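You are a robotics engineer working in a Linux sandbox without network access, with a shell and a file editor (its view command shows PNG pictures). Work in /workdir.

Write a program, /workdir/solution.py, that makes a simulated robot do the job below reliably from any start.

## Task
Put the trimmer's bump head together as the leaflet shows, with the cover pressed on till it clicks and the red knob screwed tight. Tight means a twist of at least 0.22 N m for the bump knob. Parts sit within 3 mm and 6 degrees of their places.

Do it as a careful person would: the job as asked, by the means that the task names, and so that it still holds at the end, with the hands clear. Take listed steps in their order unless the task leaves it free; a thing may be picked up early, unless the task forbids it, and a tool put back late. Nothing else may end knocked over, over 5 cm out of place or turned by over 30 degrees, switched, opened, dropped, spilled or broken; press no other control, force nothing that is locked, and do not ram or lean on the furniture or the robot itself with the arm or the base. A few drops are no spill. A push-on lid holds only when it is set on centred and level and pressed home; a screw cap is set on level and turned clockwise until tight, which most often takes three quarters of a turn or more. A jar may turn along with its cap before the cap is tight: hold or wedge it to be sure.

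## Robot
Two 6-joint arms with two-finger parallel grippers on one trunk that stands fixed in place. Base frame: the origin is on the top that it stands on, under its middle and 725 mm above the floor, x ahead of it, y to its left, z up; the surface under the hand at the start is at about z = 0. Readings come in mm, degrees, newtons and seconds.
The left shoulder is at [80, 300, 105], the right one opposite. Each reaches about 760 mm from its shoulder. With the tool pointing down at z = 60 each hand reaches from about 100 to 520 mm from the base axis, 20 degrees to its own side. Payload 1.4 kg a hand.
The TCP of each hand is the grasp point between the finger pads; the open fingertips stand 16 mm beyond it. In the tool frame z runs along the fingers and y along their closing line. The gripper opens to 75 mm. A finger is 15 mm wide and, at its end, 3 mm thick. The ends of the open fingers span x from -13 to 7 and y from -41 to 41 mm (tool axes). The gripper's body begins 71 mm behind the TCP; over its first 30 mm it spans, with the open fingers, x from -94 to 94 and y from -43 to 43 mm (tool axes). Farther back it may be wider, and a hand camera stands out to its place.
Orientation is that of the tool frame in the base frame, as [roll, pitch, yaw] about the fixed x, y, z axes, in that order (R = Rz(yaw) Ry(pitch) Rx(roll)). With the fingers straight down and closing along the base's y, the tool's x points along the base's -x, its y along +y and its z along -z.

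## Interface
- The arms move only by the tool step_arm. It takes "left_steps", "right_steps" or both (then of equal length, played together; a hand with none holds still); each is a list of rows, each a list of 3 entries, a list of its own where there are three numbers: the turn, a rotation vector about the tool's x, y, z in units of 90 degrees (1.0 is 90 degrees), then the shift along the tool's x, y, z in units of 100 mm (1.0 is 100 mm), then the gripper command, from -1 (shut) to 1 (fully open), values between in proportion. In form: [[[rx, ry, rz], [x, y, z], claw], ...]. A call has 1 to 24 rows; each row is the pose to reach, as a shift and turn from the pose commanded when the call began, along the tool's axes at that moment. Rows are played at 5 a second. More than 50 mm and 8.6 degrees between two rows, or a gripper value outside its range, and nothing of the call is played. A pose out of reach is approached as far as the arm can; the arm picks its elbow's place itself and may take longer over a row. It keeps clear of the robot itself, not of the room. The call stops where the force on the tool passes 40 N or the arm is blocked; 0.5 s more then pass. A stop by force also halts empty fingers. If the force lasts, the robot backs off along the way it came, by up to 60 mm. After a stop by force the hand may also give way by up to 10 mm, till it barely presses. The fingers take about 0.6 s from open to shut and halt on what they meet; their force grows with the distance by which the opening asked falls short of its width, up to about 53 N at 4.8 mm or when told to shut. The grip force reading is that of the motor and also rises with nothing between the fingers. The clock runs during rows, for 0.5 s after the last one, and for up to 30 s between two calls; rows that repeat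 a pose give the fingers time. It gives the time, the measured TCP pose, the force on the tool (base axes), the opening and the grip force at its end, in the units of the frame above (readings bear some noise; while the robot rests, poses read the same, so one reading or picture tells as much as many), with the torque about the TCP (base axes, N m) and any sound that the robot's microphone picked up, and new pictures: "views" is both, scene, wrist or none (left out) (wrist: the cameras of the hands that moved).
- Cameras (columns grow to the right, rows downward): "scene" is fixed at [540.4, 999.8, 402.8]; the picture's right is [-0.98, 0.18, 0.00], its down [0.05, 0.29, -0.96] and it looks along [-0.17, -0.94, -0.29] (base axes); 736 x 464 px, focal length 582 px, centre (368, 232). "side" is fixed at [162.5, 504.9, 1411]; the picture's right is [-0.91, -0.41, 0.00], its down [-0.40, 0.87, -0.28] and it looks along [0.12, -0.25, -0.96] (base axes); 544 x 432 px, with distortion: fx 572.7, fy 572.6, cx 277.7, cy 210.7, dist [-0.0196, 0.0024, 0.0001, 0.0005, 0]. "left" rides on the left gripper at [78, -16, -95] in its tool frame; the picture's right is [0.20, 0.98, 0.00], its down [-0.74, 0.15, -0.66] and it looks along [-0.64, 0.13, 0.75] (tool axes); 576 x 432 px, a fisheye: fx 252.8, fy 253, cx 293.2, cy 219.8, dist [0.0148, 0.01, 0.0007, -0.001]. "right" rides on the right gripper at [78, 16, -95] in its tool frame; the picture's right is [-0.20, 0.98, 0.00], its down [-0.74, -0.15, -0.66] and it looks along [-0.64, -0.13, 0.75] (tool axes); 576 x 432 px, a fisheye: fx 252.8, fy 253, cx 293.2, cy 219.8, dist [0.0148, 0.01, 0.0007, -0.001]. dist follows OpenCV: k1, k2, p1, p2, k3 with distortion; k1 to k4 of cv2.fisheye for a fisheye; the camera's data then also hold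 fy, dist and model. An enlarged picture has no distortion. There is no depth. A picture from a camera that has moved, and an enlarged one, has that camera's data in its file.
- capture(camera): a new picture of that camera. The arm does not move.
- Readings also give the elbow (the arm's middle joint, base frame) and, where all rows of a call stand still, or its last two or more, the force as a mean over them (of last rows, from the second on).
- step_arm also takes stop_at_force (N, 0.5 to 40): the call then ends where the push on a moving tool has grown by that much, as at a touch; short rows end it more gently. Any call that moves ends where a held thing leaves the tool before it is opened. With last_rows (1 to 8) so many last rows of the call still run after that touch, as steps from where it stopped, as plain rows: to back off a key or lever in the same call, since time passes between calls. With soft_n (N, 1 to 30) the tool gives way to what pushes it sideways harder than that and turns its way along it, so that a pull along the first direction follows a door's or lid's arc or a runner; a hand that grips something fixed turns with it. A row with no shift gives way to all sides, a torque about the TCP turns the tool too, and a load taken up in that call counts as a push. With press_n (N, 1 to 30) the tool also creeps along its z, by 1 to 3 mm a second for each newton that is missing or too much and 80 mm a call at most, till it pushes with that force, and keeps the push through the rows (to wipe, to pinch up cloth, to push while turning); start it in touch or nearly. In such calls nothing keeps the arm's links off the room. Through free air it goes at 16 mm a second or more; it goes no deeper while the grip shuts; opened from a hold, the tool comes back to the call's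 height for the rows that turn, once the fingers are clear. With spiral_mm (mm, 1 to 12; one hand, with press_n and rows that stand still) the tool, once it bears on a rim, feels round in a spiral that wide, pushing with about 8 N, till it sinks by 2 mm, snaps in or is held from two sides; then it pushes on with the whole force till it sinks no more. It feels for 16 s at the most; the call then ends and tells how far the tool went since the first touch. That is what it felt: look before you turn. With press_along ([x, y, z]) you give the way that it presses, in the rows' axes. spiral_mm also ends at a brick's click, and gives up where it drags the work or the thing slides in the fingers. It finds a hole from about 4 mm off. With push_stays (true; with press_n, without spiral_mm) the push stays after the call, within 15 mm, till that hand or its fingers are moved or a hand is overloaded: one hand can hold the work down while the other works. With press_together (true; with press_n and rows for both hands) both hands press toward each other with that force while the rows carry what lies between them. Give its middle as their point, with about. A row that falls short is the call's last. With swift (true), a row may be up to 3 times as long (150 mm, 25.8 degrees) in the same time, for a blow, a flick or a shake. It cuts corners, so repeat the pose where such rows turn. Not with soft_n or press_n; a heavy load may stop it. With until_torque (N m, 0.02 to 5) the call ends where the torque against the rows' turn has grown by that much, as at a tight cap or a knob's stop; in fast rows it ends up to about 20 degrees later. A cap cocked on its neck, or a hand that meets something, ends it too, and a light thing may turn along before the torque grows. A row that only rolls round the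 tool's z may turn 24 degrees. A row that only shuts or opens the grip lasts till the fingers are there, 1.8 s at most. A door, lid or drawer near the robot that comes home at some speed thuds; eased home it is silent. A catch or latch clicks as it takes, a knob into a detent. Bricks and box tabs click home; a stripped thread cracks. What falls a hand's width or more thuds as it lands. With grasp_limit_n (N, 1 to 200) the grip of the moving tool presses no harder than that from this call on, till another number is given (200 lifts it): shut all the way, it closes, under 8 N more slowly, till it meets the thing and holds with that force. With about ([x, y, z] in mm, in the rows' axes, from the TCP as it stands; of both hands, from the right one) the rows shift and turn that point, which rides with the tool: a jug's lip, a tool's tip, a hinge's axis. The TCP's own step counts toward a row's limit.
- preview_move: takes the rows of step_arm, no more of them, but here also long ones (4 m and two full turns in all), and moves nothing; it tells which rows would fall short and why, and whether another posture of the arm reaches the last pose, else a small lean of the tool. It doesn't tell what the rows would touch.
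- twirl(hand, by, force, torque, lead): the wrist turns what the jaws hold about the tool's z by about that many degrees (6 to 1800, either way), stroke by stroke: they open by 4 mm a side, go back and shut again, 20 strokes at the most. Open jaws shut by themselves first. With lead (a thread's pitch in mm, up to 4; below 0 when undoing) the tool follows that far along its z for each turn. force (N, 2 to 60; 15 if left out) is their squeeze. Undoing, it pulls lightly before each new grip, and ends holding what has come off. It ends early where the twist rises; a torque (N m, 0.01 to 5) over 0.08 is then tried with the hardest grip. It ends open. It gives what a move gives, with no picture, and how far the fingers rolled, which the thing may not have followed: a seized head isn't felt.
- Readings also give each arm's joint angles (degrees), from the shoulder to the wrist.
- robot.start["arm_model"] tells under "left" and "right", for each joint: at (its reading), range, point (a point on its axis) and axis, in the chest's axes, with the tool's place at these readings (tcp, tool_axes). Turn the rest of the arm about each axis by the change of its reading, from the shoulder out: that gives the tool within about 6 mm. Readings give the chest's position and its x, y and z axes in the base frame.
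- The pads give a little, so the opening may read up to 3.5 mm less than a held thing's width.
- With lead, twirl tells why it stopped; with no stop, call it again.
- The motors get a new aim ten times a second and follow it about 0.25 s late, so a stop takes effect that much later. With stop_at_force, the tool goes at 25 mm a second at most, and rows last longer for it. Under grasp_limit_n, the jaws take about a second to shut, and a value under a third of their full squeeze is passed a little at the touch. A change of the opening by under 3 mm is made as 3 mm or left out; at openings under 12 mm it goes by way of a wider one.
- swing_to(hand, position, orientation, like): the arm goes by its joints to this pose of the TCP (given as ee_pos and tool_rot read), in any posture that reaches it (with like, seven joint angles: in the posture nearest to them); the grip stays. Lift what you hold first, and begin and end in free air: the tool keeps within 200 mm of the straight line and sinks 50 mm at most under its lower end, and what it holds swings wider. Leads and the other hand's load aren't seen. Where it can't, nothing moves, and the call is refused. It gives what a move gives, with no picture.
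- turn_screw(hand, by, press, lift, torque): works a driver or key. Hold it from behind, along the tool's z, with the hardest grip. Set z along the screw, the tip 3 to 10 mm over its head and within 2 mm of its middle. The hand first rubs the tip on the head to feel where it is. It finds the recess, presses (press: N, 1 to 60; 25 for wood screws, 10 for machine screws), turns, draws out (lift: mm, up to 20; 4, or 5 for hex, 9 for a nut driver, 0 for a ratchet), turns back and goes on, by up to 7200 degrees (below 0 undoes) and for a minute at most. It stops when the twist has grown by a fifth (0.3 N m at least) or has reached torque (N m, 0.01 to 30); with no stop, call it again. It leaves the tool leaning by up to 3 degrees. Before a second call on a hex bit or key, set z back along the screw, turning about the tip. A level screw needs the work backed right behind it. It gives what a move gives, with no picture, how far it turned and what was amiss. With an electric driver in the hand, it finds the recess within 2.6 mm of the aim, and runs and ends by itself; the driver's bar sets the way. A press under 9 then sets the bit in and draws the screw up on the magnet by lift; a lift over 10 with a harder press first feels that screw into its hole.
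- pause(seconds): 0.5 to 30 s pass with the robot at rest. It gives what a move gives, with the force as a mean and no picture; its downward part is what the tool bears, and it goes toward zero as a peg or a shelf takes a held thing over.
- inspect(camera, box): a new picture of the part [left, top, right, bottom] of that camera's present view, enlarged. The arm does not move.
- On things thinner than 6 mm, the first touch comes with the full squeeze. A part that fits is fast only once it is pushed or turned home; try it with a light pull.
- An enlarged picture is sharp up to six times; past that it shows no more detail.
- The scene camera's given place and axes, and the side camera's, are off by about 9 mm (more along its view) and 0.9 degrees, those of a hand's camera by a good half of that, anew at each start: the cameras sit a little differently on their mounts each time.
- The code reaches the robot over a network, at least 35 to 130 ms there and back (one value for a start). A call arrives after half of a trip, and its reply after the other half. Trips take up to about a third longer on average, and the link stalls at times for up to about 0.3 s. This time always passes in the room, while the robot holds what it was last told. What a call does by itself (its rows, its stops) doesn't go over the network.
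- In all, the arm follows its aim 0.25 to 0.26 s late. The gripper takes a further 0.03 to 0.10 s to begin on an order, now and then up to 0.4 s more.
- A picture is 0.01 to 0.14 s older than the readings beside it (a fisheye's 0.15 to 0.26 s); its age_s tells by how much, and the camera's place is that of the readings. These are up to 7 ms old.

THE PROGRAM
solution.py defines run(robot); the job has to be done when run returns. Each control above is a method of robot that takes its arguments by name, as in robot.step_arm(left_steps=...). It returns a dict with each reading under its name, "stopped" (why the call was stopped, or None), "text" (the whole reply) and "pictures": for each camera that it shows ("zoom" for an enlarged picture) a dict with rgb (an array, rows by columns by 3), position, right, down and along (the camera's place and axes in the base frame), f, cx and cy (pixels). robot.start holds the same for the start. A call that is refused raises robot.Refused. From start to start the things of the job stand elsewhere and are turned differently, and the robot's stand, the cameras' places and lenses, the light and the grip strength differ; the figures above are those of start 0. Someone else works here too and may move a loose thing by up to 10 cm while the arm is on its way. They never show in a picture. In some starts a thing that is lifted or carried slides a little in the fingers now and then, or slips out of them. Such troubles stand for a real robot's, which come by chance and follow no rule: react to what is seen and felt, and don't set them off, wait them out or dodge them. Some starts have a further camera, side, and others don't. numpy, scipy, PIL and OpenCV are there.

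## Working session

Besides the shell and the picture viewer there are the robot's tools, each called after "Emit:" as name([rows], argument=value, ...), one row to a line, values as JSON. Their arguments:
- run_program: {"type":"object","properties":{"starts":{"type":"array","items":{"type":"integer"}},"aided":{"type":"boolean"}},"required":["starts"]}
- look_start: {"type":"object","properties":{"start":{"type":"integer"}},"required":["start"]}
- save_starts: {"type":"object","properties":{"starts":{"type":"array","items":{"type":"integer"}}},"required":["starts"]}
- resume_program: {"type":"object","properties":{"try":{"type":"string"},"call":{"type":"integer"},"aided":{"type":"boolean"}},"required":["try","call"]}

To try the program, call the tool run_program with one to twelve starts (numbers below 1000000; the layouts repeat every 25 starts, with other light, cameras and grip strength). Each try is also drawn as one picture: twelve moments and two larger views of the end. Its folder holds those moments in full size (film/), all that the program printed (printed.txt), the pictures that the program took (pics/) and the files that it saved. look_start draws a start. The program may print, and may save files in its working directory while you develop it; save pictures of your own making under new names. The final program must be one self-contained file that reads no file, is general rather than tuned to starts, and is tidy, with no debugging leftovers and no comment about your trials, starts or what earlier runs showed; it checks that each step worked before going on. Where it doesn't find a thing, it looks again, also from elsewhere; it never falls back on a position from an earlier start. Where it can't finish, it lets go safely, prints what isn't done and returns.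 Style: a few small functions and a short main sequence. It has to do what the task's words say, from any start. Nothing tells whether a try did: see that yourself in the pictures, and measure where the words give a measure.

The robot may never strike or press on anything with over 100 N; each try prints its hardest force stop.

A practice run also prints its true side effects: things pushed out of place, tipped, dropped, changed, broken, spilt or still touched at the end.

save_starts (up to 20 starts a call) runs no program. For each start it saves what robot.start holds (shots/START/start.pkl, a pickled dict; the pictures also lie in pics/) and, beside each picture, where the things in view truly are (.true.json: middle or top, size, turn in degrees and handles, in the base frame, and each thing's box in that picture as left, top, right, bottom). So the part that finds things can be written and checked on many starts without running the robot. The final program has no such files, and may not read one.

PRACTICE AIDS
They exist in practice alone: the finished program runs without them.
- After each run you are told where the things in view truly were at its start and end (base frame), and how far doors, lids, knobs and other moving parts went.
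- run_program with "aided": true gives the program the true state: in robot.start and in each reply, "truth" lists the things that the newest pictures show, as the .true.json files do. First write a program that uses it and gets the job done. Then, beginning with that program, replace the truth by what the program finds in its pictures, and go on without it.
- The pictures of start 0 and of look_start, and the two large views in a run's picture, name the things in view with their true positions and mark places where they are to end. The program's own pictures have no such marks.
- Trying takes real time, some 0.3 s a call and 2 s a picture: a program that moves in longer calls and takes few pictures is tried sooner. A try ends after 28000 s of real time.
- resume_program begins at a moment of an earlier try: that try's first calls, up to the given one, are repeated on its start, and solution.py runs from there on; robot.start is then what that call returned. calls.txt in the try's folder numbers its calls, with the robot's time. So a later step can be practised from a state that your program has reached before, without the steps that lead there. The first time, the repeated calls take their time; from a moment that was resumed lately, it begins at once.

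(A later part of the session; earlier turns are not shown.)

```bash
cd /workdir && cat src/d_arm.py src/e_scene.py src/f_find.py
```

```text
# ------------------------------------------------------------------ one arm

JOINTS = [0, 1, 3, 4, 5, 6]
ROWS = 22  # to a call, so that it turns the hand by less than half a turn
HOME = (0, 190, 220, 20)


class Arm:
    """An arm's kinematics, calibration, moves and camera. Joint angles are as the motors read them."""

    def __init__(self, robot, side):
        self.robot, self.side = robot, side
        self.inward = -1 if side == "left" else 1
        model, chest = robot.start["arm_model"][side], np.array(robot.start["chest position"])
        self.zero = np.radians(model["at"])[JOINTS]
        self.low, self.high = np.radians(np.array(model["range"])[JOINTS] + (1.5, -1.5)).T
        self.low[2], self.low[4], self.high[4] = np.radians([40, 35, 145])  # elbow well bent, wrist untwisted
        self.points = np.array(model["point"])[JOINTS] + chest
        self.axes = np.array(model["axis"])[JOINTS]
        self.axes /= np.linalg.norm(self.axes, axis=1)[:, None]
        self.base = self.points[0] * (1, 1, 0)
        self.tool = frame(model["tcp"] + chest, Rotation.from_matrix(np.array(model["tool_axes"]).T).as_matrix())
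        self.error = np.zeros(12)  # six joint offsets, the camera's turn about the TCP, and a shift of the whole
        self.opening = 75.0
        self.load = None  # the part in the fingers
        self.note(robot.start)
        self.aim, self.home = self.joints.copy(), self.polar(*HOME)
        self.lens = robot.start["pictures"][side]
        self.mount = inv(self.hand()) @ Picture(self.lens).pose

    def chain(self, angles):
        """The tool's pose and each joint's place and direction at these true angles."""
        pose, places, axes = np.eye(4), [], []
        for point, axis, angle in zip(self.points, self.axes, angles - self.zero):
            places.append(pose[:3, :3] @ point + pose[:3, 3])
            axes.append(pose[:3, :3] @ axis)
            swing = turn(axis * angle)
            pose = pose @ frame(point - swing @ point, swing)
        return pose @ self.tool, np.array(places), np.array(axes)

    def hand(self, joints=None):
        return frame(self.error[9:]) @ self.chain((self.joints if joints is None else joints) + self.error[:6])[0]

    def camera(self, joints, error):
        return frame(error[9:]) @ self.chain(joints + error[:6])[0] @ frame(axes=turn(error[6:9])) @ self.mount

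    def unlikeliness(self, error):
        """The errors in units of their usual size. They turn the hand by degrees, but hardly shift it."""
        shift = error[9:] + self.chain(self.zero + error[:6])[0][:3, 3] - self.tool[:3, 3]
        return np.r_[error[:3] / 0.012, error[3:6] / 0.05, error[6:9] / 0.008, shift / 3]

    def solve(self, goal, angles, low=-np.inf, high=np.inf):
        """The true angles within the limits that come nearest to the goal, its place before its direction."""
        weights = np.array([1, 1, 1, 25, 25, 25])
        for _ in range(25):
            pose, places, axes = self.chain(angles)
            miss = gap(pose, goal) * weights
            rates = np.c_[np.cross(axes, pose[:3, 3] - places), axes].T * weights[:, None]
            step = np.linalg.solve(rates.T @ rates + np.eye(6), rates.T @ miss)
            rates *= ~((angles >= high) & (step > 0) | (angles <= low) & (step < 0))
            step = np.linalg.solve(rates.T @ rates + np.eye(6), rates.T @ miss)
            angles = np.clip(angles + step / max(1, 2.5 * abs(step).max()), low, high)
            if abs(step).max() < 2e-4:
                break
        return angles

    def nearest(self, goal, seed=None):
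        """The joint angles that bring the hand nearest to this pose."""
        if seed is None:
            offset = goal[:3, 3] - self.base
            bearing = np.arctan2(offset[1], offset[0])
            swivel, roll = self.inward * np.array([bearing, wrap(bearing - yaw_of(goal))])
            seed = np.clip([swivel, 0.4, 1.35, 1.1, np.pi / 2, roll], self.low, self.high)
        error = self.error[:6]
        return self.solve(frame(-self.error[9:]) @ goal, seed + error, self.low + error, self.high + error) - error

    def reach(self, goal, seed=None):
        """The joint angles for this pose, or None where it is out of reach."""
        joints = self.nearest(goal, seed)
        miss = abs(gap(self.hand(joints), goal))
        return joints if miss[:3].max() < 0.5 and miss[3:].max() < 0.004 else None

    def polar(self, bearing, radius, z, tilt, roll=0):
        """Joint angles for a pose given round the arm's base, in degrees toward the other arm."""
        bearing, tilt, roll = np.radians([bearing * self.inward, tilt, roll * self.inward])
        return self.nearest(pointing(self.base + (radius * np.cos(bearing), radius * np.sin(bearing), z), bearing, tilt, roll))

    def balls(self, joints, opening, load=None):
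        """Balls that fill the hand, its load and the forearm, in the base frame."""
        hand, places = self.hand(joints), self.chain(joints)[1]
        balls = hand_balls(opening) if load is None else np.vstack([hand_balls(opening), load])
        forearm = np.vstack([np.linspace(places[2], places[3], 6), places[4]])
        return np.vstack([np.c_[carry(hand, balls[:, :3]), balls[:, 3]], np.c_[forearm, np.full(7, 42)]])

    def note(self, reply):
        self.reply, self.width = reply, reply[self.side + "_width"]
        axes = Rotation.from_euler("xyz", reply[self.side + "_tool_rot"], degrees=True).as_matrix()
        self.joints = self.solve(frame(reply[self.side + "_ee_pos"], axes), np.radians(reply[self.side + "_joint angles"])[JOINTS])

    def play(self, path, **options):
        """Commands these joint angles, one to a row; False where the robot stopped short."""
        path = [joints for a, b in zip([self.aim, *path], path) for joints in self.stages(a, b, 45, 0.14)]
        for leg in (path[first:first + ROWS] for first in range(0, len(path), ROWS)):
            back = inv(self.chain(self.aim)[0])
            moves = [back @ self.chain(joints)[0] for joints in leg]
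            rows = [[list(rotvec(move) / (np.pi / 2)), list(move[:3, 3] / 100), self.opening / 37.5 - 1] for move in moves]
            self.note(self.robot.step_arm(**{self.side + "_steps": rows}, **options))
            halted = self.reply["stopped"] or any("out of reach" in key for key in self.reply)
            self.aim = self.joints.copy() if halted else leg[-1]
            if self.load and self.width < self.load.width - 5:
                raise Failed(f"the {self.load.kind.name} has slipped out")
            if halted:
                return False
        return True

    def stages(self, start, goal, pace, angle=0.12):
        """Joint angles from start to goal that are at most pace mm and this angle apart at the hand."""
        trace = [self.hand(joints) for joints in np.linspace(start, goal, 7)]
        steps = np.array([gap(a, b) for a, b in zip(trace, trace[1:])])
        longest = max(np.linalg.norm(steps[:, :3], axis=1).max() / pace, np.linalg.norm(steps[:, 3:], axis=1).max() / angle)
        return list(np.linspace(start, goal, int(6 * longest) + 2)[1:])

    def straight(self, start, delta, pace):
        """Joint angles that nudge the hand from start along a straight line."""
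        count = int(max(np.linalg.norm(delta[:3]) / pace, np.linalg.norm(delta[3:]) / 0.1)) + 1
        path, origin = [start], self.hand(start)
        for k in range(count):
            path.append(self.nearest(nudged(origin, delta * (k + 1) / count), path[-1]))
        return path[1:]

    def shift(self, delta, pace=8.0, **options):
        path = self.straight(self.aim, np.r_[delta, np.zeros(6 - len(delta))], pace)
        return self.play(path + path[-1:], **options)

    def glide(self, goal, pace=8.0, **options):
        """Moves straight from where the hand is read to be, which takes up the joints' lag."""
        return self.shift(gap(self.hand(), goal), pace, **options)

    def lag(self):
        """The nudge from where the hand is to where it is told to be. In a touch, the push grows with it."""
        return gap(self.hand(), self.hand(self.aim))

    def relax(self):
        self.shift(gap(self.hand(self.aim), self.hand()))

    def grip(self, opening):
        self.opening = float(np.clip(opening, 0, 75))
        self.play([self.aim] * 3)

    def view(self, data=None, joints=None):
        """The picture as taken at these joint angles, or from where the camera now is."""
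        joints = self.joints.copy() if joints is None else joints
        picture = Picture(data or self.lens, self.camera(joints, self.error))
        picture.joints, picture.hand = joints, (finger_shape(self.width + (2.5 if self.load else 0)), self.hand(joints))
        return picture

    def picture(self):
        return self.view(self.robot.capture(camera=self.side)["pictures"][self.side])

    def sees(self, point, margin=12):
        view = self.view()
        return view.covers(view.project(point), margin)

    def close_up(self, point, radius):
        view = self.view()
        half = min(radius * view.scale(point), 200)
        middle = np.clip(view.project(point), 10, view.size - 10)
        box = np.r_[np.maximum(middle - half, 0), np.minimum(middle + half, view.size)]
        return self.view(self.robot.inspect(camera=self.side, box=[int(v) for v in box])["pictures"]["zoom"])

    def find_fingers(self):
        """Fits the open fingers to a close-up, in the camera's frame."""
        picture = self.close_up(carry(self.hand(), (0, 0, -5)), 60)
        picture.pose = np.eye(4)
        return locate(picture, finger_shape(self.width), inv(self.mount), 20, [8, 8, 8, 0.008, 0.008, 0.02], None,
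                      (-0.02, 0, 0.02), np.arange(-20, 21, 2.5))
# ------------------------------------------------------------------ the scene: obstacles, routes and calibration

LOOKOUTS = [(10, 200, 220, 20), (55, 220, 230, 20), (35, 230, 270, 30, 100)]
TRAVEL_HEIGHT = 205


class Scene:
    """What is known of the table, and how the arms get about above it."""

    def __init__(self, robot):
        self.robot = robot
        self.arms = [Arm(robot, side) for side in ("left", "right")]
        self.housing = self.leaflet = self.fence = None
        self.parts = [Part(kind) for kind in (EYELET, EYELET, SPRING, SPOOL, COVER, KNOB)]
        self.sightings = []
        self.doubts = []  # places where a part seemed to be but couldn't be taken

    def solids(self, *without):
        fixed = [(HOUSING, self.housing), (LEAFLET, self.leaflet), (FENCE, self.fence), (MAST, np.eye(4))]
        fixed += [(FOOT, frame(arm.base)) for arm in self.arms]
        loose = [(part.kind.shape, part.pose) for part in self.parts if part not in without]
        return [(shape, pose) for shape, pose in fixed + loose if pose is not None]

    def clearance(self, arm, balls, *without):
        """How far the balls keep from all known things and from the other arm, which waits at its home."""
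        other = self.arms[arm is self.arms[0]]
        theirs = other.balls(other.home, 75)[::3]
        between = np.linalg.norm(balls[:, None, :3] - theirs[:, :3], axis=2) - theirs[:, 3] - 18
        room = [shape.distance(carry(inv(pose), balls[:, :3])) for shape, pose in self.solids(*without)]
        return (union(between.min(axis=1), *room) - balls[:, 3]).min()

    def routes(self, arm, start, goal):
        """Ways from start to goal as lists of joint angles, the shortest first."""
        def lifted(joints, height):
            hand = arm.hand(joints)
            return arm.nearest(raised(hand, max(height - hand[2, 3], 0)), joints)

        def drawn_in(joints):
            return np.r_[joints[0], arm.polar(0, 170, 230, 20)[1:]]

        if np.linalg.norm(gap(arm.hand(start), arm.hand(goal))[:2]) < 120:
            yield [start, goal]
        for height in (TRAVEL_HEIGHT, TRAVEL_HEIGHT + 50):
            first, last = lifted(start, height), lifted(goal, height)
            yield [start, first, last, goal]
            yield [start, first, drawn_in(first), drawn_in(last), last, goal]

    def travel(self, arm, goal):
        """Takes the arm to these joint angles by a route that keeps off everything."""
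        load = arm.load.balls() if arm.load else None
        best, best_room = None, -np.inf
        for corners in self.routes(arm, arm.aim, goal):
            path = [joints for a, b in zip(corners, corners[1:]) for joints in arm.stages(a, b, 30)]
            balls = [arm.balls(joints, max(arm.opening, arm.width), load) for joints in [arm.aim, *path]]
            room = [min(self.clearance(arm, b), (b[:, 2] - b[:, 3]).min()) for b in balls]
            at_ends = min(room[0], room[-1])
            if min(room) > best_room:
                best, best_room = path, min(room)
            if best_room >= min(20, at_ends - 3):
                break
        if best_room < min(4, at_ends - 10) or not arm.play(best + best[-1:]):
            raise Failed("the arm's way is blocked")

    def use(self, arm):
        """Makes room for this arm."""
        other = self.arms[arm is self.arms[0]]
        if abs(other.aim - other.home).max() > 0.1:
            self.travel(other, other.home)

    def calibrate(self):
        """Solves for the housing's pose and the arms' errors from all sightings of the housing."""
        def misfit(x):
            errors = x[3:].reshape(2, 12)
            misses = [weight @ gap(upright(x[0], x[1], 0, x[2]), arm.camera(joints, errors[self.arms.index(arm)]) @ seen)
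                      for arm, joints, seen, weight in self.sightings]
            return np.concatenate([*misses, *(arm.unlikeliness(error) for arm, error in zip(self.arms, errors))])

        start = np.r_[self.housing[:2, 3], yaw_of(self.housing), self.arms[0].error, self.arms[1].error]
        x = least_squares(misfit, start, loss="soft_l1", x_scale=[1, 1, 0.005] + ([0.005] * 9 + [1] * 3) * 2, ftol=1e-4).x
        self.housing = upright(x[0], x[1], 0, x[2])
        self.arms[0].error, self.arms[1].error = x[3:].reshape(2, 12)

    def add_sighting(self, arm, picture, fit):
        lever = np.eye(6)
        lever[:3, 3:] = np.cross(fit.pose[:3, 3] - arm.hand()[:3, 3], np.eye(3))
        noise = np.linalg.inv(fit.information + 1e-6 * np.eye(6)) + lever @ np.diag([1, 1, 1, 0.004, 0.004, 0.004]) ** 2 @ lever.T
        self.sightings.append((arm, picture.joints, inv(picture.pose) @ fit.pose, np.linalg.cholesky(np.linalg.inv(noise)).T))
        self.housing = fit.pose if self.housing is None else self.housing
        self.calibrate()

    def sight_housing(self, arm, guess=None):
        """Takes a close-up of the housing for the calibration; False if it isn't there."""
        pose = self.housing if guess is None else guess
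        if not arm.sees(carry(pose, (0, 0, 60)), 25):
            return False
        rough = sum(sighting[0] is arm for sighting in self.sightings) < 2
        picture = arm.close_up(carry(pose, (0, 0, 50)), 130 if rough and guess is None else 100)
        fit = locate(picture, HOUSING, pose, 70 if rough else 25, [30, 30, 30, 0.1, 0.1, 0.1], [picture.hand],
                     (-0.07, 0, 0.07) if rough else (0,), range(-30, 31, 15) if rough else (-8, 0, 8), 1.5)
        if fit.score > (0.33 if guess is None else 0.38):
            self.add_sighting(arm, picture, fit)
            return True
        return False

    def find_housing(self, arm, picture):
        places = np.mgrid[120:520:4, -400:400:4, 0:1].reshape(3, -1).T
        scores = sweep(picture, np.vstack([ring(42.9, 82, 32), ring(39, 82, 24)]), places)
        fits = [locate(picture, HOUSING, upright(*places[i]), 15, [30, 30, 20, 0.06, 0.06, 0.1], [picture.hand],
                       np.arange(18) * np.pi / 18, (-20, 0, 20), 1.5) for i in peaks(places, scores, 50, 4)]
        fits.sort(key=lambda fit: -fit.score)
        return any(self.sight_housing(arm, fit.pose) for fit in fits[:2] if fit.score > 0.27)

    def find_leaflet(self, pictures):
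        offsets = np.mgrid[-440:440:14, -440:440:14, -0.7:0.71:0.1].reshape(3, -1).T
        places = offsets + np.c_[np.tile(self.housing[:2, 3], (len(offsets), 1)), np.arctan2(-offsets[:, 0], offsets[:, 1])]
        places = places[(abs(np.hypot(offsets[:, 0], offsets[:, 1]) - 330) < 110) & (places[:, 0] > 150)]
        scores = np.array([sweep(picture, LEAFLET.edges[::2], places, 3) for picture in pictures])
        best = scores.sum(axis=0).argmax()
        guess = upright(*places[best, :2], 0, places[best, 2])
        self.leaflet = locate(pictures[scores[:, best].argmax()], LEAFLET, guess, 20, [20, 20, 2, 0.005, 0.005, 0.1], None,
                              (-0.05, 0, 0.05), grain=2.5).pose
        self.fence = self.housing @ upright(0, 0, 0, np.pi * ((inv(self.housing) @ self.leaflet)[1, 3] < 0))

    def wake(self, arm):
        """Draws the arm back from where it starts and finds its camera's place on the hand by where that sees the fingers."""
        offset = arm.hand()[:3, 3] - arm.base
        bearing = np.degrees(np.arctan2(offset[1], offset[0])) * arm.inward
        for place in ((bearing, np.hypot(*offset[:2]) - 10, max(offset[2], 160), 10), (bearing, *HOME[1:]), HOME):
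            arm.play(arm.stages(arm.aim, arm.polar(*place), 30))
        fingers = arm.find_fingers()
        for place in LOOKOUTS:
            if fingers.score < 0.48:
                self.travel(arm, arm.polar(*place))
                fingers = max(fingers, arm.find_fingers(), key=lambda fit: fit.score)
        if fingers.score < 0.3:
            raise Failed("a hand's camera doesn't find the fingers")
        arm.mount = inv(fingers.pose)
        self.travel(arm, arm.home)

    def survey(self):
        """Looks over the table with both hands, finds the housing and the leaflet and calibrates the arms on the housing."""
        views = []
        for arm in self.arms * 2:
            if sum(sighting[0] is arm for sighting in self.sightings) >= 2:
                continue
            arm.opening = 0.0
            for place in LOOKOUTS:
                self.travel(arm, arm.polar(*place))
                views.append((arm, arm.picture()))
                if self.housing is None:
                    self.find_housing(arm, views[-1][1])
                else:
                    self.sight_housing(arm)
            if self.housing is not None:
                self.circle_housing(arm)
            self.travel(arm, arm.home)
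        if self.housing is None:
            raise Failed("the housing wasn't found")
        for arm, picture in views:
            picture.pose = arm.camera(picture.joints, arm.error)
        self.find_leaflet([picture for _, picture in views[-6:]])

    def circle_housing(self, arm):
        offset = self.housing[:3, 3] - arm.base
        bearing, distance = np.degrees(np.arctan2(offset[1], offset[0])) * arm.inward, np.hypot(*offset[:2])
        arm.opening = 75.0
        for nearer, z, tilt, roll in ((130, 170, 0, 0), (40, 175, 15, 60), (40, 175, 15, -60)):
            self.travel(arm, arm.polar(bearing, np.clip(distance - nearer, 130, 330), z, tilt, roll))
            self.sight_housing(arm)
# ------------------------------------------------------------------ finding the loose parts

def in_view(scene, picture, points):
    """Which points the picture shows from near by and from well above."""
    eye = picture.pose[:3, 3]
    rays = points - eye
    distance = np.linalg.norm(rays, axis=1)
    seen = picture.covers(picture.project(points), 20) & (distance < 560) & (-rays[:, 2] > 0.55 * distance)
    past_fingers = eye + 170 * rays[seen] / distance[seen, None]
    seen[seen] = ~(hidden(past_fingers, eye, [picture.hand], np.arange(0, 130, 5.0))
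                   | hidden(points[seen], eye, scene.solids(), np.r_[0:40:5, 40:330:15.0]))
    return seen


def table_points(scene, step):
    points = np.mgrid[-100:760:step, -640:640:step, 12:13].reshape(3, -1).T.astype(float)
    near = np.linalg.norm(points - scene.housing[:3, 3], axis=1) < 540
    return points[near & (FENCE.distance(carry(inv(scene.fence), points)) > 40)]


def busy_spots(scene, picture):
    """Places on the table where edges of all directions meet, as they don't on bare wood."""
    gx, gy = picture.slopes(0.7)
    xx, xy, yy = (cv2.GaussianBlur((a * b).sum(axis=2), (0, 0), 2.5) for a, b in ((gx, gx), (gx, gy), (gy, gy)))
    corners = np.sqrt(np.maximum((xx + yy) / 2 - np.hypot((xx - yy) / 2, xy), 0))
    points = table_points(scene, 3)
    u, v = (picture.project(points) + 0.5).astype(int).clip(0, picture.size - 1).T
    crest = (corners > 0.03) & (corners > 0.9 * cv2.dilate(corners, np.ones((7, 7))))
    points, strength = points[crest[v, u]], corners[v, u][crest[v, u]]
    seen = in_view(scene, picture, points)
    points, strength = points[seen], strength[seen]
    return [points[i] for i in peaks(points, strength, 25, 12)]


def lookouts(scene):
    """Safe places from which a hand can look at the table, as (arm, joint angles)."""
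    places = [(bearing, radius, z, tilt, roll) for bearing in range(-65, 140, 25)
              for radius, z, tilt, roll in ((170, 190, 0, 0), (290, 200, 12, 0), (260, 250, 25, 95), (260, 250, 25, -95))]
    options = [(arm, arm.polar(*place)) for arm in scene.arms for place in places]
    return [(arm, joints) for arm, joints in options if scene.clearance(arm, arm.balls(joints, 0)) > 30]


def all_yaws(kind):
    period = 2 * np.pi / kind.symmetry
    return np.linspace(-period / 2, period / 2, round(period / 0.2618), endpoint=False) if kind.symmetry != ROUND else (0,)


def recognise(scene, picture, part, spot):
    """Takes the part to stand near this spot if the close-up clearly shows it there."""
    kind, others = part.kind, [picture.hand, *scene.solids()]
    fit = locate(picture, kind.shape, upright(*spot[:2], 0), 18, [10, 10, 4, 0.01, 0.01, 0.15], others, all_yaws(kind), grain=0.7)
    body = carry(fit.pose, ring(0.6 * kind.radius, 8, 8)[:, :3])
    free = union(*(shape.distance(carry(inv(pose), body)) for shape, pose in others)).min() > -2
    free &= all(np.linalg.norm(gap(fit.pose, other.pose)[:3]) > 21 for other in scene.parts if other.pose is not None)
    red, green, _ = np.median(sample(picture.rgb, picture.project(carry(fit.pose, ring(8, 23, 12)[None, :, :3])))[0], axis=0)
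    doubt = 0.05 * sum(np.linalg.norm(gap(fit.pose, pose)[:3]) < 15 for pose in scene.doubts)
    clear = fit.score * min(1.25 * fit.share, 1) - doubt > {SPRING: 0.22, EYELET: 0.34}.get(kind, 0.28)
    if clear and free and fit.share > 0.65 and (red > 1.6 * green or kind is not KNOB):
        part.pose = upright(*fit.pose[:2, 3], 0, yaw_of(fit.pose))


def look_for_parts(scene, arm):
    """Picks out likely spots in the hand camera's view and takes a close-up of each."""
    def missing():
        return [part for part in scene.parts if part.pose is None]

    picture = arm.picture()
    for part in sorted((part for part in missing() if part.kind.sketch is not None), key=lambda part: -part.kind.radius):
        points = table_points(scene, 3)
        points = points[in_view(scene, picture, points)]
        scores = sweep(picture, part.kind.sketch, points * (1, 1, 0))
        for i in peaks(points, scores, 30, 3):
            if part.pose is None and scores[i] > 0.25:
                recognise(scene, arm.close_up(points[i], part.kind.radius + 30), part, points[i])
    for spot in busy_spots(scene, picture):
        small = {part.kind: part for part in missing()[::-1] if part.kind.sketch is None}
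        if small and in_view(scene, picture, spot[None])[0]:
            close_up = arm.close_up(spot, 50)
            for part in small.values():
                recognise(scene, close_up, part, spot)


def find_parts(scene, near):
    """Looks for the parts whose place isn't known, each time from where most of the unsearched table shows."""
    points, options = table_points(scene, 25), lookouts(scene)
    worth = np.exp(-np.linalg.norm(points - near[:3, 3], axis=1) / 150)
    shown = np.array([in_view(scene, arm.view(joints=joints), points) for arm, joints in options])
    for _ in range(24):
        if all(part.pose is not None for part in scene.parts):
            return
        best = (shown @ worth).argmax()
        arm, joints = options[best]
        worth[shown[best]] *= 0.12
        shown[best] = False
        scene.use(arm)
        arm.opening = 0.0
        with suppress(Failed):
            scene.travel(arm, joints)
        look_for_parts(scene, arm)
```

```bash
cd /workdir && cat src/g_plan.py src/h_hand.py
```

```text
# ------------------------------------------------------------------ choosing how to take and set down a part

TILTS = np.radians([6, 12, 0, 18, 24, 30, 37, 44, 51])
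FINGER_ROOM = 9.0
HOVER = 6.0


@dataclass
class Grasp:
    arm: Arm
    tool: np.ndarray  # the tool's pose in the part's frame
    width: float
    rise: float  # how far the hand must rise for the fingertips to clear the part
    short: float  # how far above its seat the part must be let go

    @property
    def wide(self):
        return min(self.width + 2 * FINGER_ROOM, 75)


@dataclass
class Move:
    grasp: Grasp
    start: np.ndarray
    goal: np.ndarray
    final: bool  # False where the part is only brought to a handier spot


def grasps(scene, kind, tilts):
    """All ways to hold a part, the handiest first."""
    for tilt in tilts:
        for heading, width, tip, short in kind.grips:
            tool = pointing((0, 0, 0), heading, tilt)
            place = -carry(tool, (1.5, 0, 14))
            place[2] = tip - carry(tool, (7, 0, 16))[2]
            for arm in sorted(scene.arms, key=lambda arm: np.linalg.norm(arm.base - scene.housing[:3, 3])):
                yield Grasp(arm, frame(place) @ tool, width, kind.height - tip, short)


def off_bearing(arm, tool):
    """How far the tool is turned from pointing away from the arm's base."""
    offset = tool[:3, 3] - arm.base
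    return wrap(yaw_of(tool) - np.arctan2(offset[1], offset[0]))


def elbow_room(scene, part, arm, tool, rise, opening):
    """How clear the hand keeps of other things at this pose and on its way up; below 0 if it touches or is out of reach."""
    high = arm.reach(raised(tool, rise))
    low = None if high is None else arm.reach(raised(tool, -5), high)
    if low is None:
        return -1
    balls = np.vstack([arm.balls(low + (high - low) * (5 + up) / (5 + rise), opening) for up in (0, rise / 2)])
    return scene.clearance(arm, balls, part) if (balls[:, 2] - balls[:, 3]).min() > 1 else -1


def stance(scene, part, pose, grasp, rise, opening):
    """Of the turns of pose that look alike, the one that suits the hand best; None if none does."""
    options = [pose @ upright(0, 0, 0, yaw) for yaw in np.arange(part.kind.symmetry) * 2 * np.pi / part.kind.symmetry]
    best, best_room = None, 0.0
    for off, index in sorted((abs(off_bearing(grasp.arm, option @ grasp.tool)), i) for i, option in enumerate(options)):
        if off > 1.9 or best_room > 8:
            break
        room = elbow_room(scene, part, grasp.arm, options[index] @ grasp.tool, rise, opening)
        if room > best_room:
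            best, best_room = options[index], room
    return best


def table_stance(scene, part, pose, grasp):
    return stance(scene, part, pose, grasp, grasp.rise + 12, grasp.wide)


def swing(scene, part, arm, pose, held):
    """The range of turns about its axis through which the hand can take the knob."""
    def limit(step):
        angle = 0.0
        while abs(angle) < 1.6:
            tool = pose @ upright(0, 0, 0, angle + step) @ inv(held)
            if elbow_room(scene, part, arm, tool, 10, 57) < 2:
                break
            angle += step
        return angle
    return limit(-0.15), limit(0.15)


def seats(scene, part):
    """Where the part may go, in the base frame."""
    places = [scene.housing @ upright(x, 0, part.kind.seat) for x in ((39.9, -39.9) if part.kind is EYELET else (0,))]
    taken = [other.pose for other in scene.parts if other.home and other.kind is part.kind]
    return [place for place in places if all(np.linalg.norm(gap(place, pose)[:3]) > 20 for pose in taken)]


def fittings(scene, part):
    """The grasps with which the part can be put in, each with the part's final pose."""
    kind = part.kind
    for grasp in grasps(scene, kind, TILTS[:5]):
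        for seat in seats(scene, part):
            rise = kind.entry + HOVER + 8 - kind.seat - grasp.short
            goal = stance(scene, part, raised(seat, grasp.short), grasp, rise, grasp.width + 5)
            if goal is not None and (kind is not KNOB or np.ptp(swing(scene, part, grasp.arm, goal, inv(grasp.tool))) > 1.9):
                yield grasp, raised(goal, -grasp.short)


def free_spots(scene, part, near):
    """Free places on the table, first those between the housing and the pose near."""
    spots = np.mgrid[100:500:30, -390:400:30, 10:11].reshape(3, -1).T
    room = union(*(shape.distance(carry(inv(pose), spots)) for shape, pose in scene.solids(part))) - part.kind.radius
    to_housing, to_near = (np.linalg.norm(spots - pose[:3, 3], axis=1) for pose in (scene.housing, near))
    order = np.argsort(2 * to_housing + to_near - 2 * np.minimum(room, 50))
    return [spots[i, :2] for i in order if room[i] > 20 and to_housing[i] < 300][:60]


def detour(scene, part, grasp, start, endings):
    """A move with this grasp to a spot from which one of the endings can take the part; None if there is none."""
    for spot in free_spots(scene, part, part.pose):
        for ending in endings:
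            for twist in (0, 0.6, -0.6):
                pose = upright(*spot, 0)
                pose = pose @ upright(0, 0, 0, twist - off_bearing(ending.arm, pose @ ending.tool))
                if elbow_room(scene, part, ending.arm, pose @ ending.tool, 40, 75) > 12:
                    goal = table_stance(scene, part, pose, grasp)
                    if goal is not None:
                        return Move(grasp, start, goal, False)
    return None


def moves(scene, part):
    """The ways to put the part in, the best first; then ways to bring it to where that can be done."""
    endings = []
    for grasp, goal in fittings(scene, part):
        endings.append(grasp)
        start = table_stance(scene, part, part.pose, grasp)
        if start is not None:
            yield Move(grasp, start, goal, True)
    for grasp in grasps(scene, part.kind, TILTS):
        start = table_stance(scene, part, part.pose, grasp)
        move = None if start is None else detour(scene, part, grasp, start, endings[:3])
        if move:
            yield move


def plan(scene, part, passes):
    """The best move after passing over so many."""
    options = list(islice(moves(scene, part), passes + 1))
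    if not options:
        raise Failed(f"the {part.kind.name} can't be reached")
    return options[passes % len(options)]
# ------------------------------------------------------------------ taking and setting down

def inspect_part(scene, arm, part, span, yaws=(0,)):
    """Finds a part that stands within span mm of its last known place."""
    kind = part.kind
    picture = arm.close_up(carry(part.pose, kind.shape.middle), kind.radius + span + 8)
    fit = locate(picture, kind.shape, part.pose, span, [10, 10, 2.5, 0.008, 0.008, 0.1], [picture.hand, *scene.solids(part)],
                 yaws, (-3, 0, 3), 0.5)
    if fit.score < 0.22:
        scene.doubts.append(part.pose)
        raise Failed(f"the {kind.name} isn't where it was")
    part.pose = upright(*fit.pose[:3, 3], yaw_of(fit.pose))


def inspect_held(arm, picture, others=()):
    """Finds how the part lies in the fingers. A picture tells distance poorly, so that is kept unless the part has slid."""
    part, hand, middle = arm.load, arm.hand(), arm.load.kind.shape.middle
    known = hand @ part.held
    fit = locate(picture, part.kind.shape, known, 7, [3, 3, 3, 0.02, 0.02, 0.03], [picture.hand, *others], grain=0.5)
    if fit.score < 0.18:
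        raise Failed(f"the {part.kind.name} has slid in the fingers")
    ray, moved = carry(known, middle) - picture.pose[:3, 3], carry(fit.pose, middle) - carry(known, middle)
    deeper = ray * (moved @ ray) / (ray @ ray)
    pose = frame(-deeper) @ fit.pose if np.linalg.norm(moved - deeper) < 2 else fit.pose
    log("held", "across %.1f deeper %.1f" % (np.linalg.norm(moved - deeper), moved @ ray / np.linalg.norm(ray)))
    part.held = inv(hand) @ pose
    return pose


def approach(scene, part, passes):
    """Plans a move and brings the open hand over the part; plans anew if a close look finds the part elsewhere."""
    for _ in range(4):
        move = plan(scene, part, passes)
        arm, part.pose = move.grasp.arm, move.start
        scene.use(arm)
        arm.opening = move.grasp.wide
        scene.travel(arm, arm.nearest(raised(part.pose @ move.grasp.tool, move.grasp.rise + 35)))
        inspect_part(scene, arm, part, 25, all_yaws(part.kind))
        if elbow_room(scene, part, arm, part.pose @ move.grasp.tool, move.grasp.rise + 6, move.grasp.wide) > 0:
            return move
    raise Failed(f"the hand finds no room at the {part.kind.name}")


def pick(scene, part, grasp):
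    arm = grasp.arm
    for span, height in ((8, grasp.rise + 6), (5, 0)):
        arm.glide(raised(part.pose @ grasp.tool, height))
        inspect_part(scene, arm, part, span)
    arm.glide(part.pose @ grasp.tool)
    arm.grip(0)
    if abs(arm.width - grasp.width + 1.5) > 4:
        scene.doubts.append(part.pose)
        raise Failed(f"the fingers missed the {part.kind.name}")
    arm.load, part.held, part.width, part.pose = part, inv(arm.hand()) @ part.pose, arm.width, None
    part.held[1, 3] = 0
    arm.shift((0, 0, 25))
    inspect_held(arm, arm.close_up(carry(arm.hand() @ part.held, part.kind.shape.middle), part.kind.radius + 16))


def let_go(arm, rise):
    arm.relax()
    part, arm.load = arm.load, None
    part.pose = arm.hand() @ part.held
    arm.grip(arm.width + 6)
    arm.shift((0, 0, rise))


def set_down(scene, arm, pose):
    """Stands the held part on the table."""
    part = arm.load
    scene.travel(arm, arm.nearest(raised(pose, 25) @ inv(part.held)))
    arm.glide(raised(pose, 6) @ inv(part.held))
    free = arm.lag()[2]
    for _ in range(6):
        if arm.lag()[2] > free - 3:
            arm.shift((0, 0, -5), 3)
    let_go(arm, part.kind.height + 10)
    part.pose = upright(*part.pose[:2, 3], 0, yaw_of(part.pose))
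```

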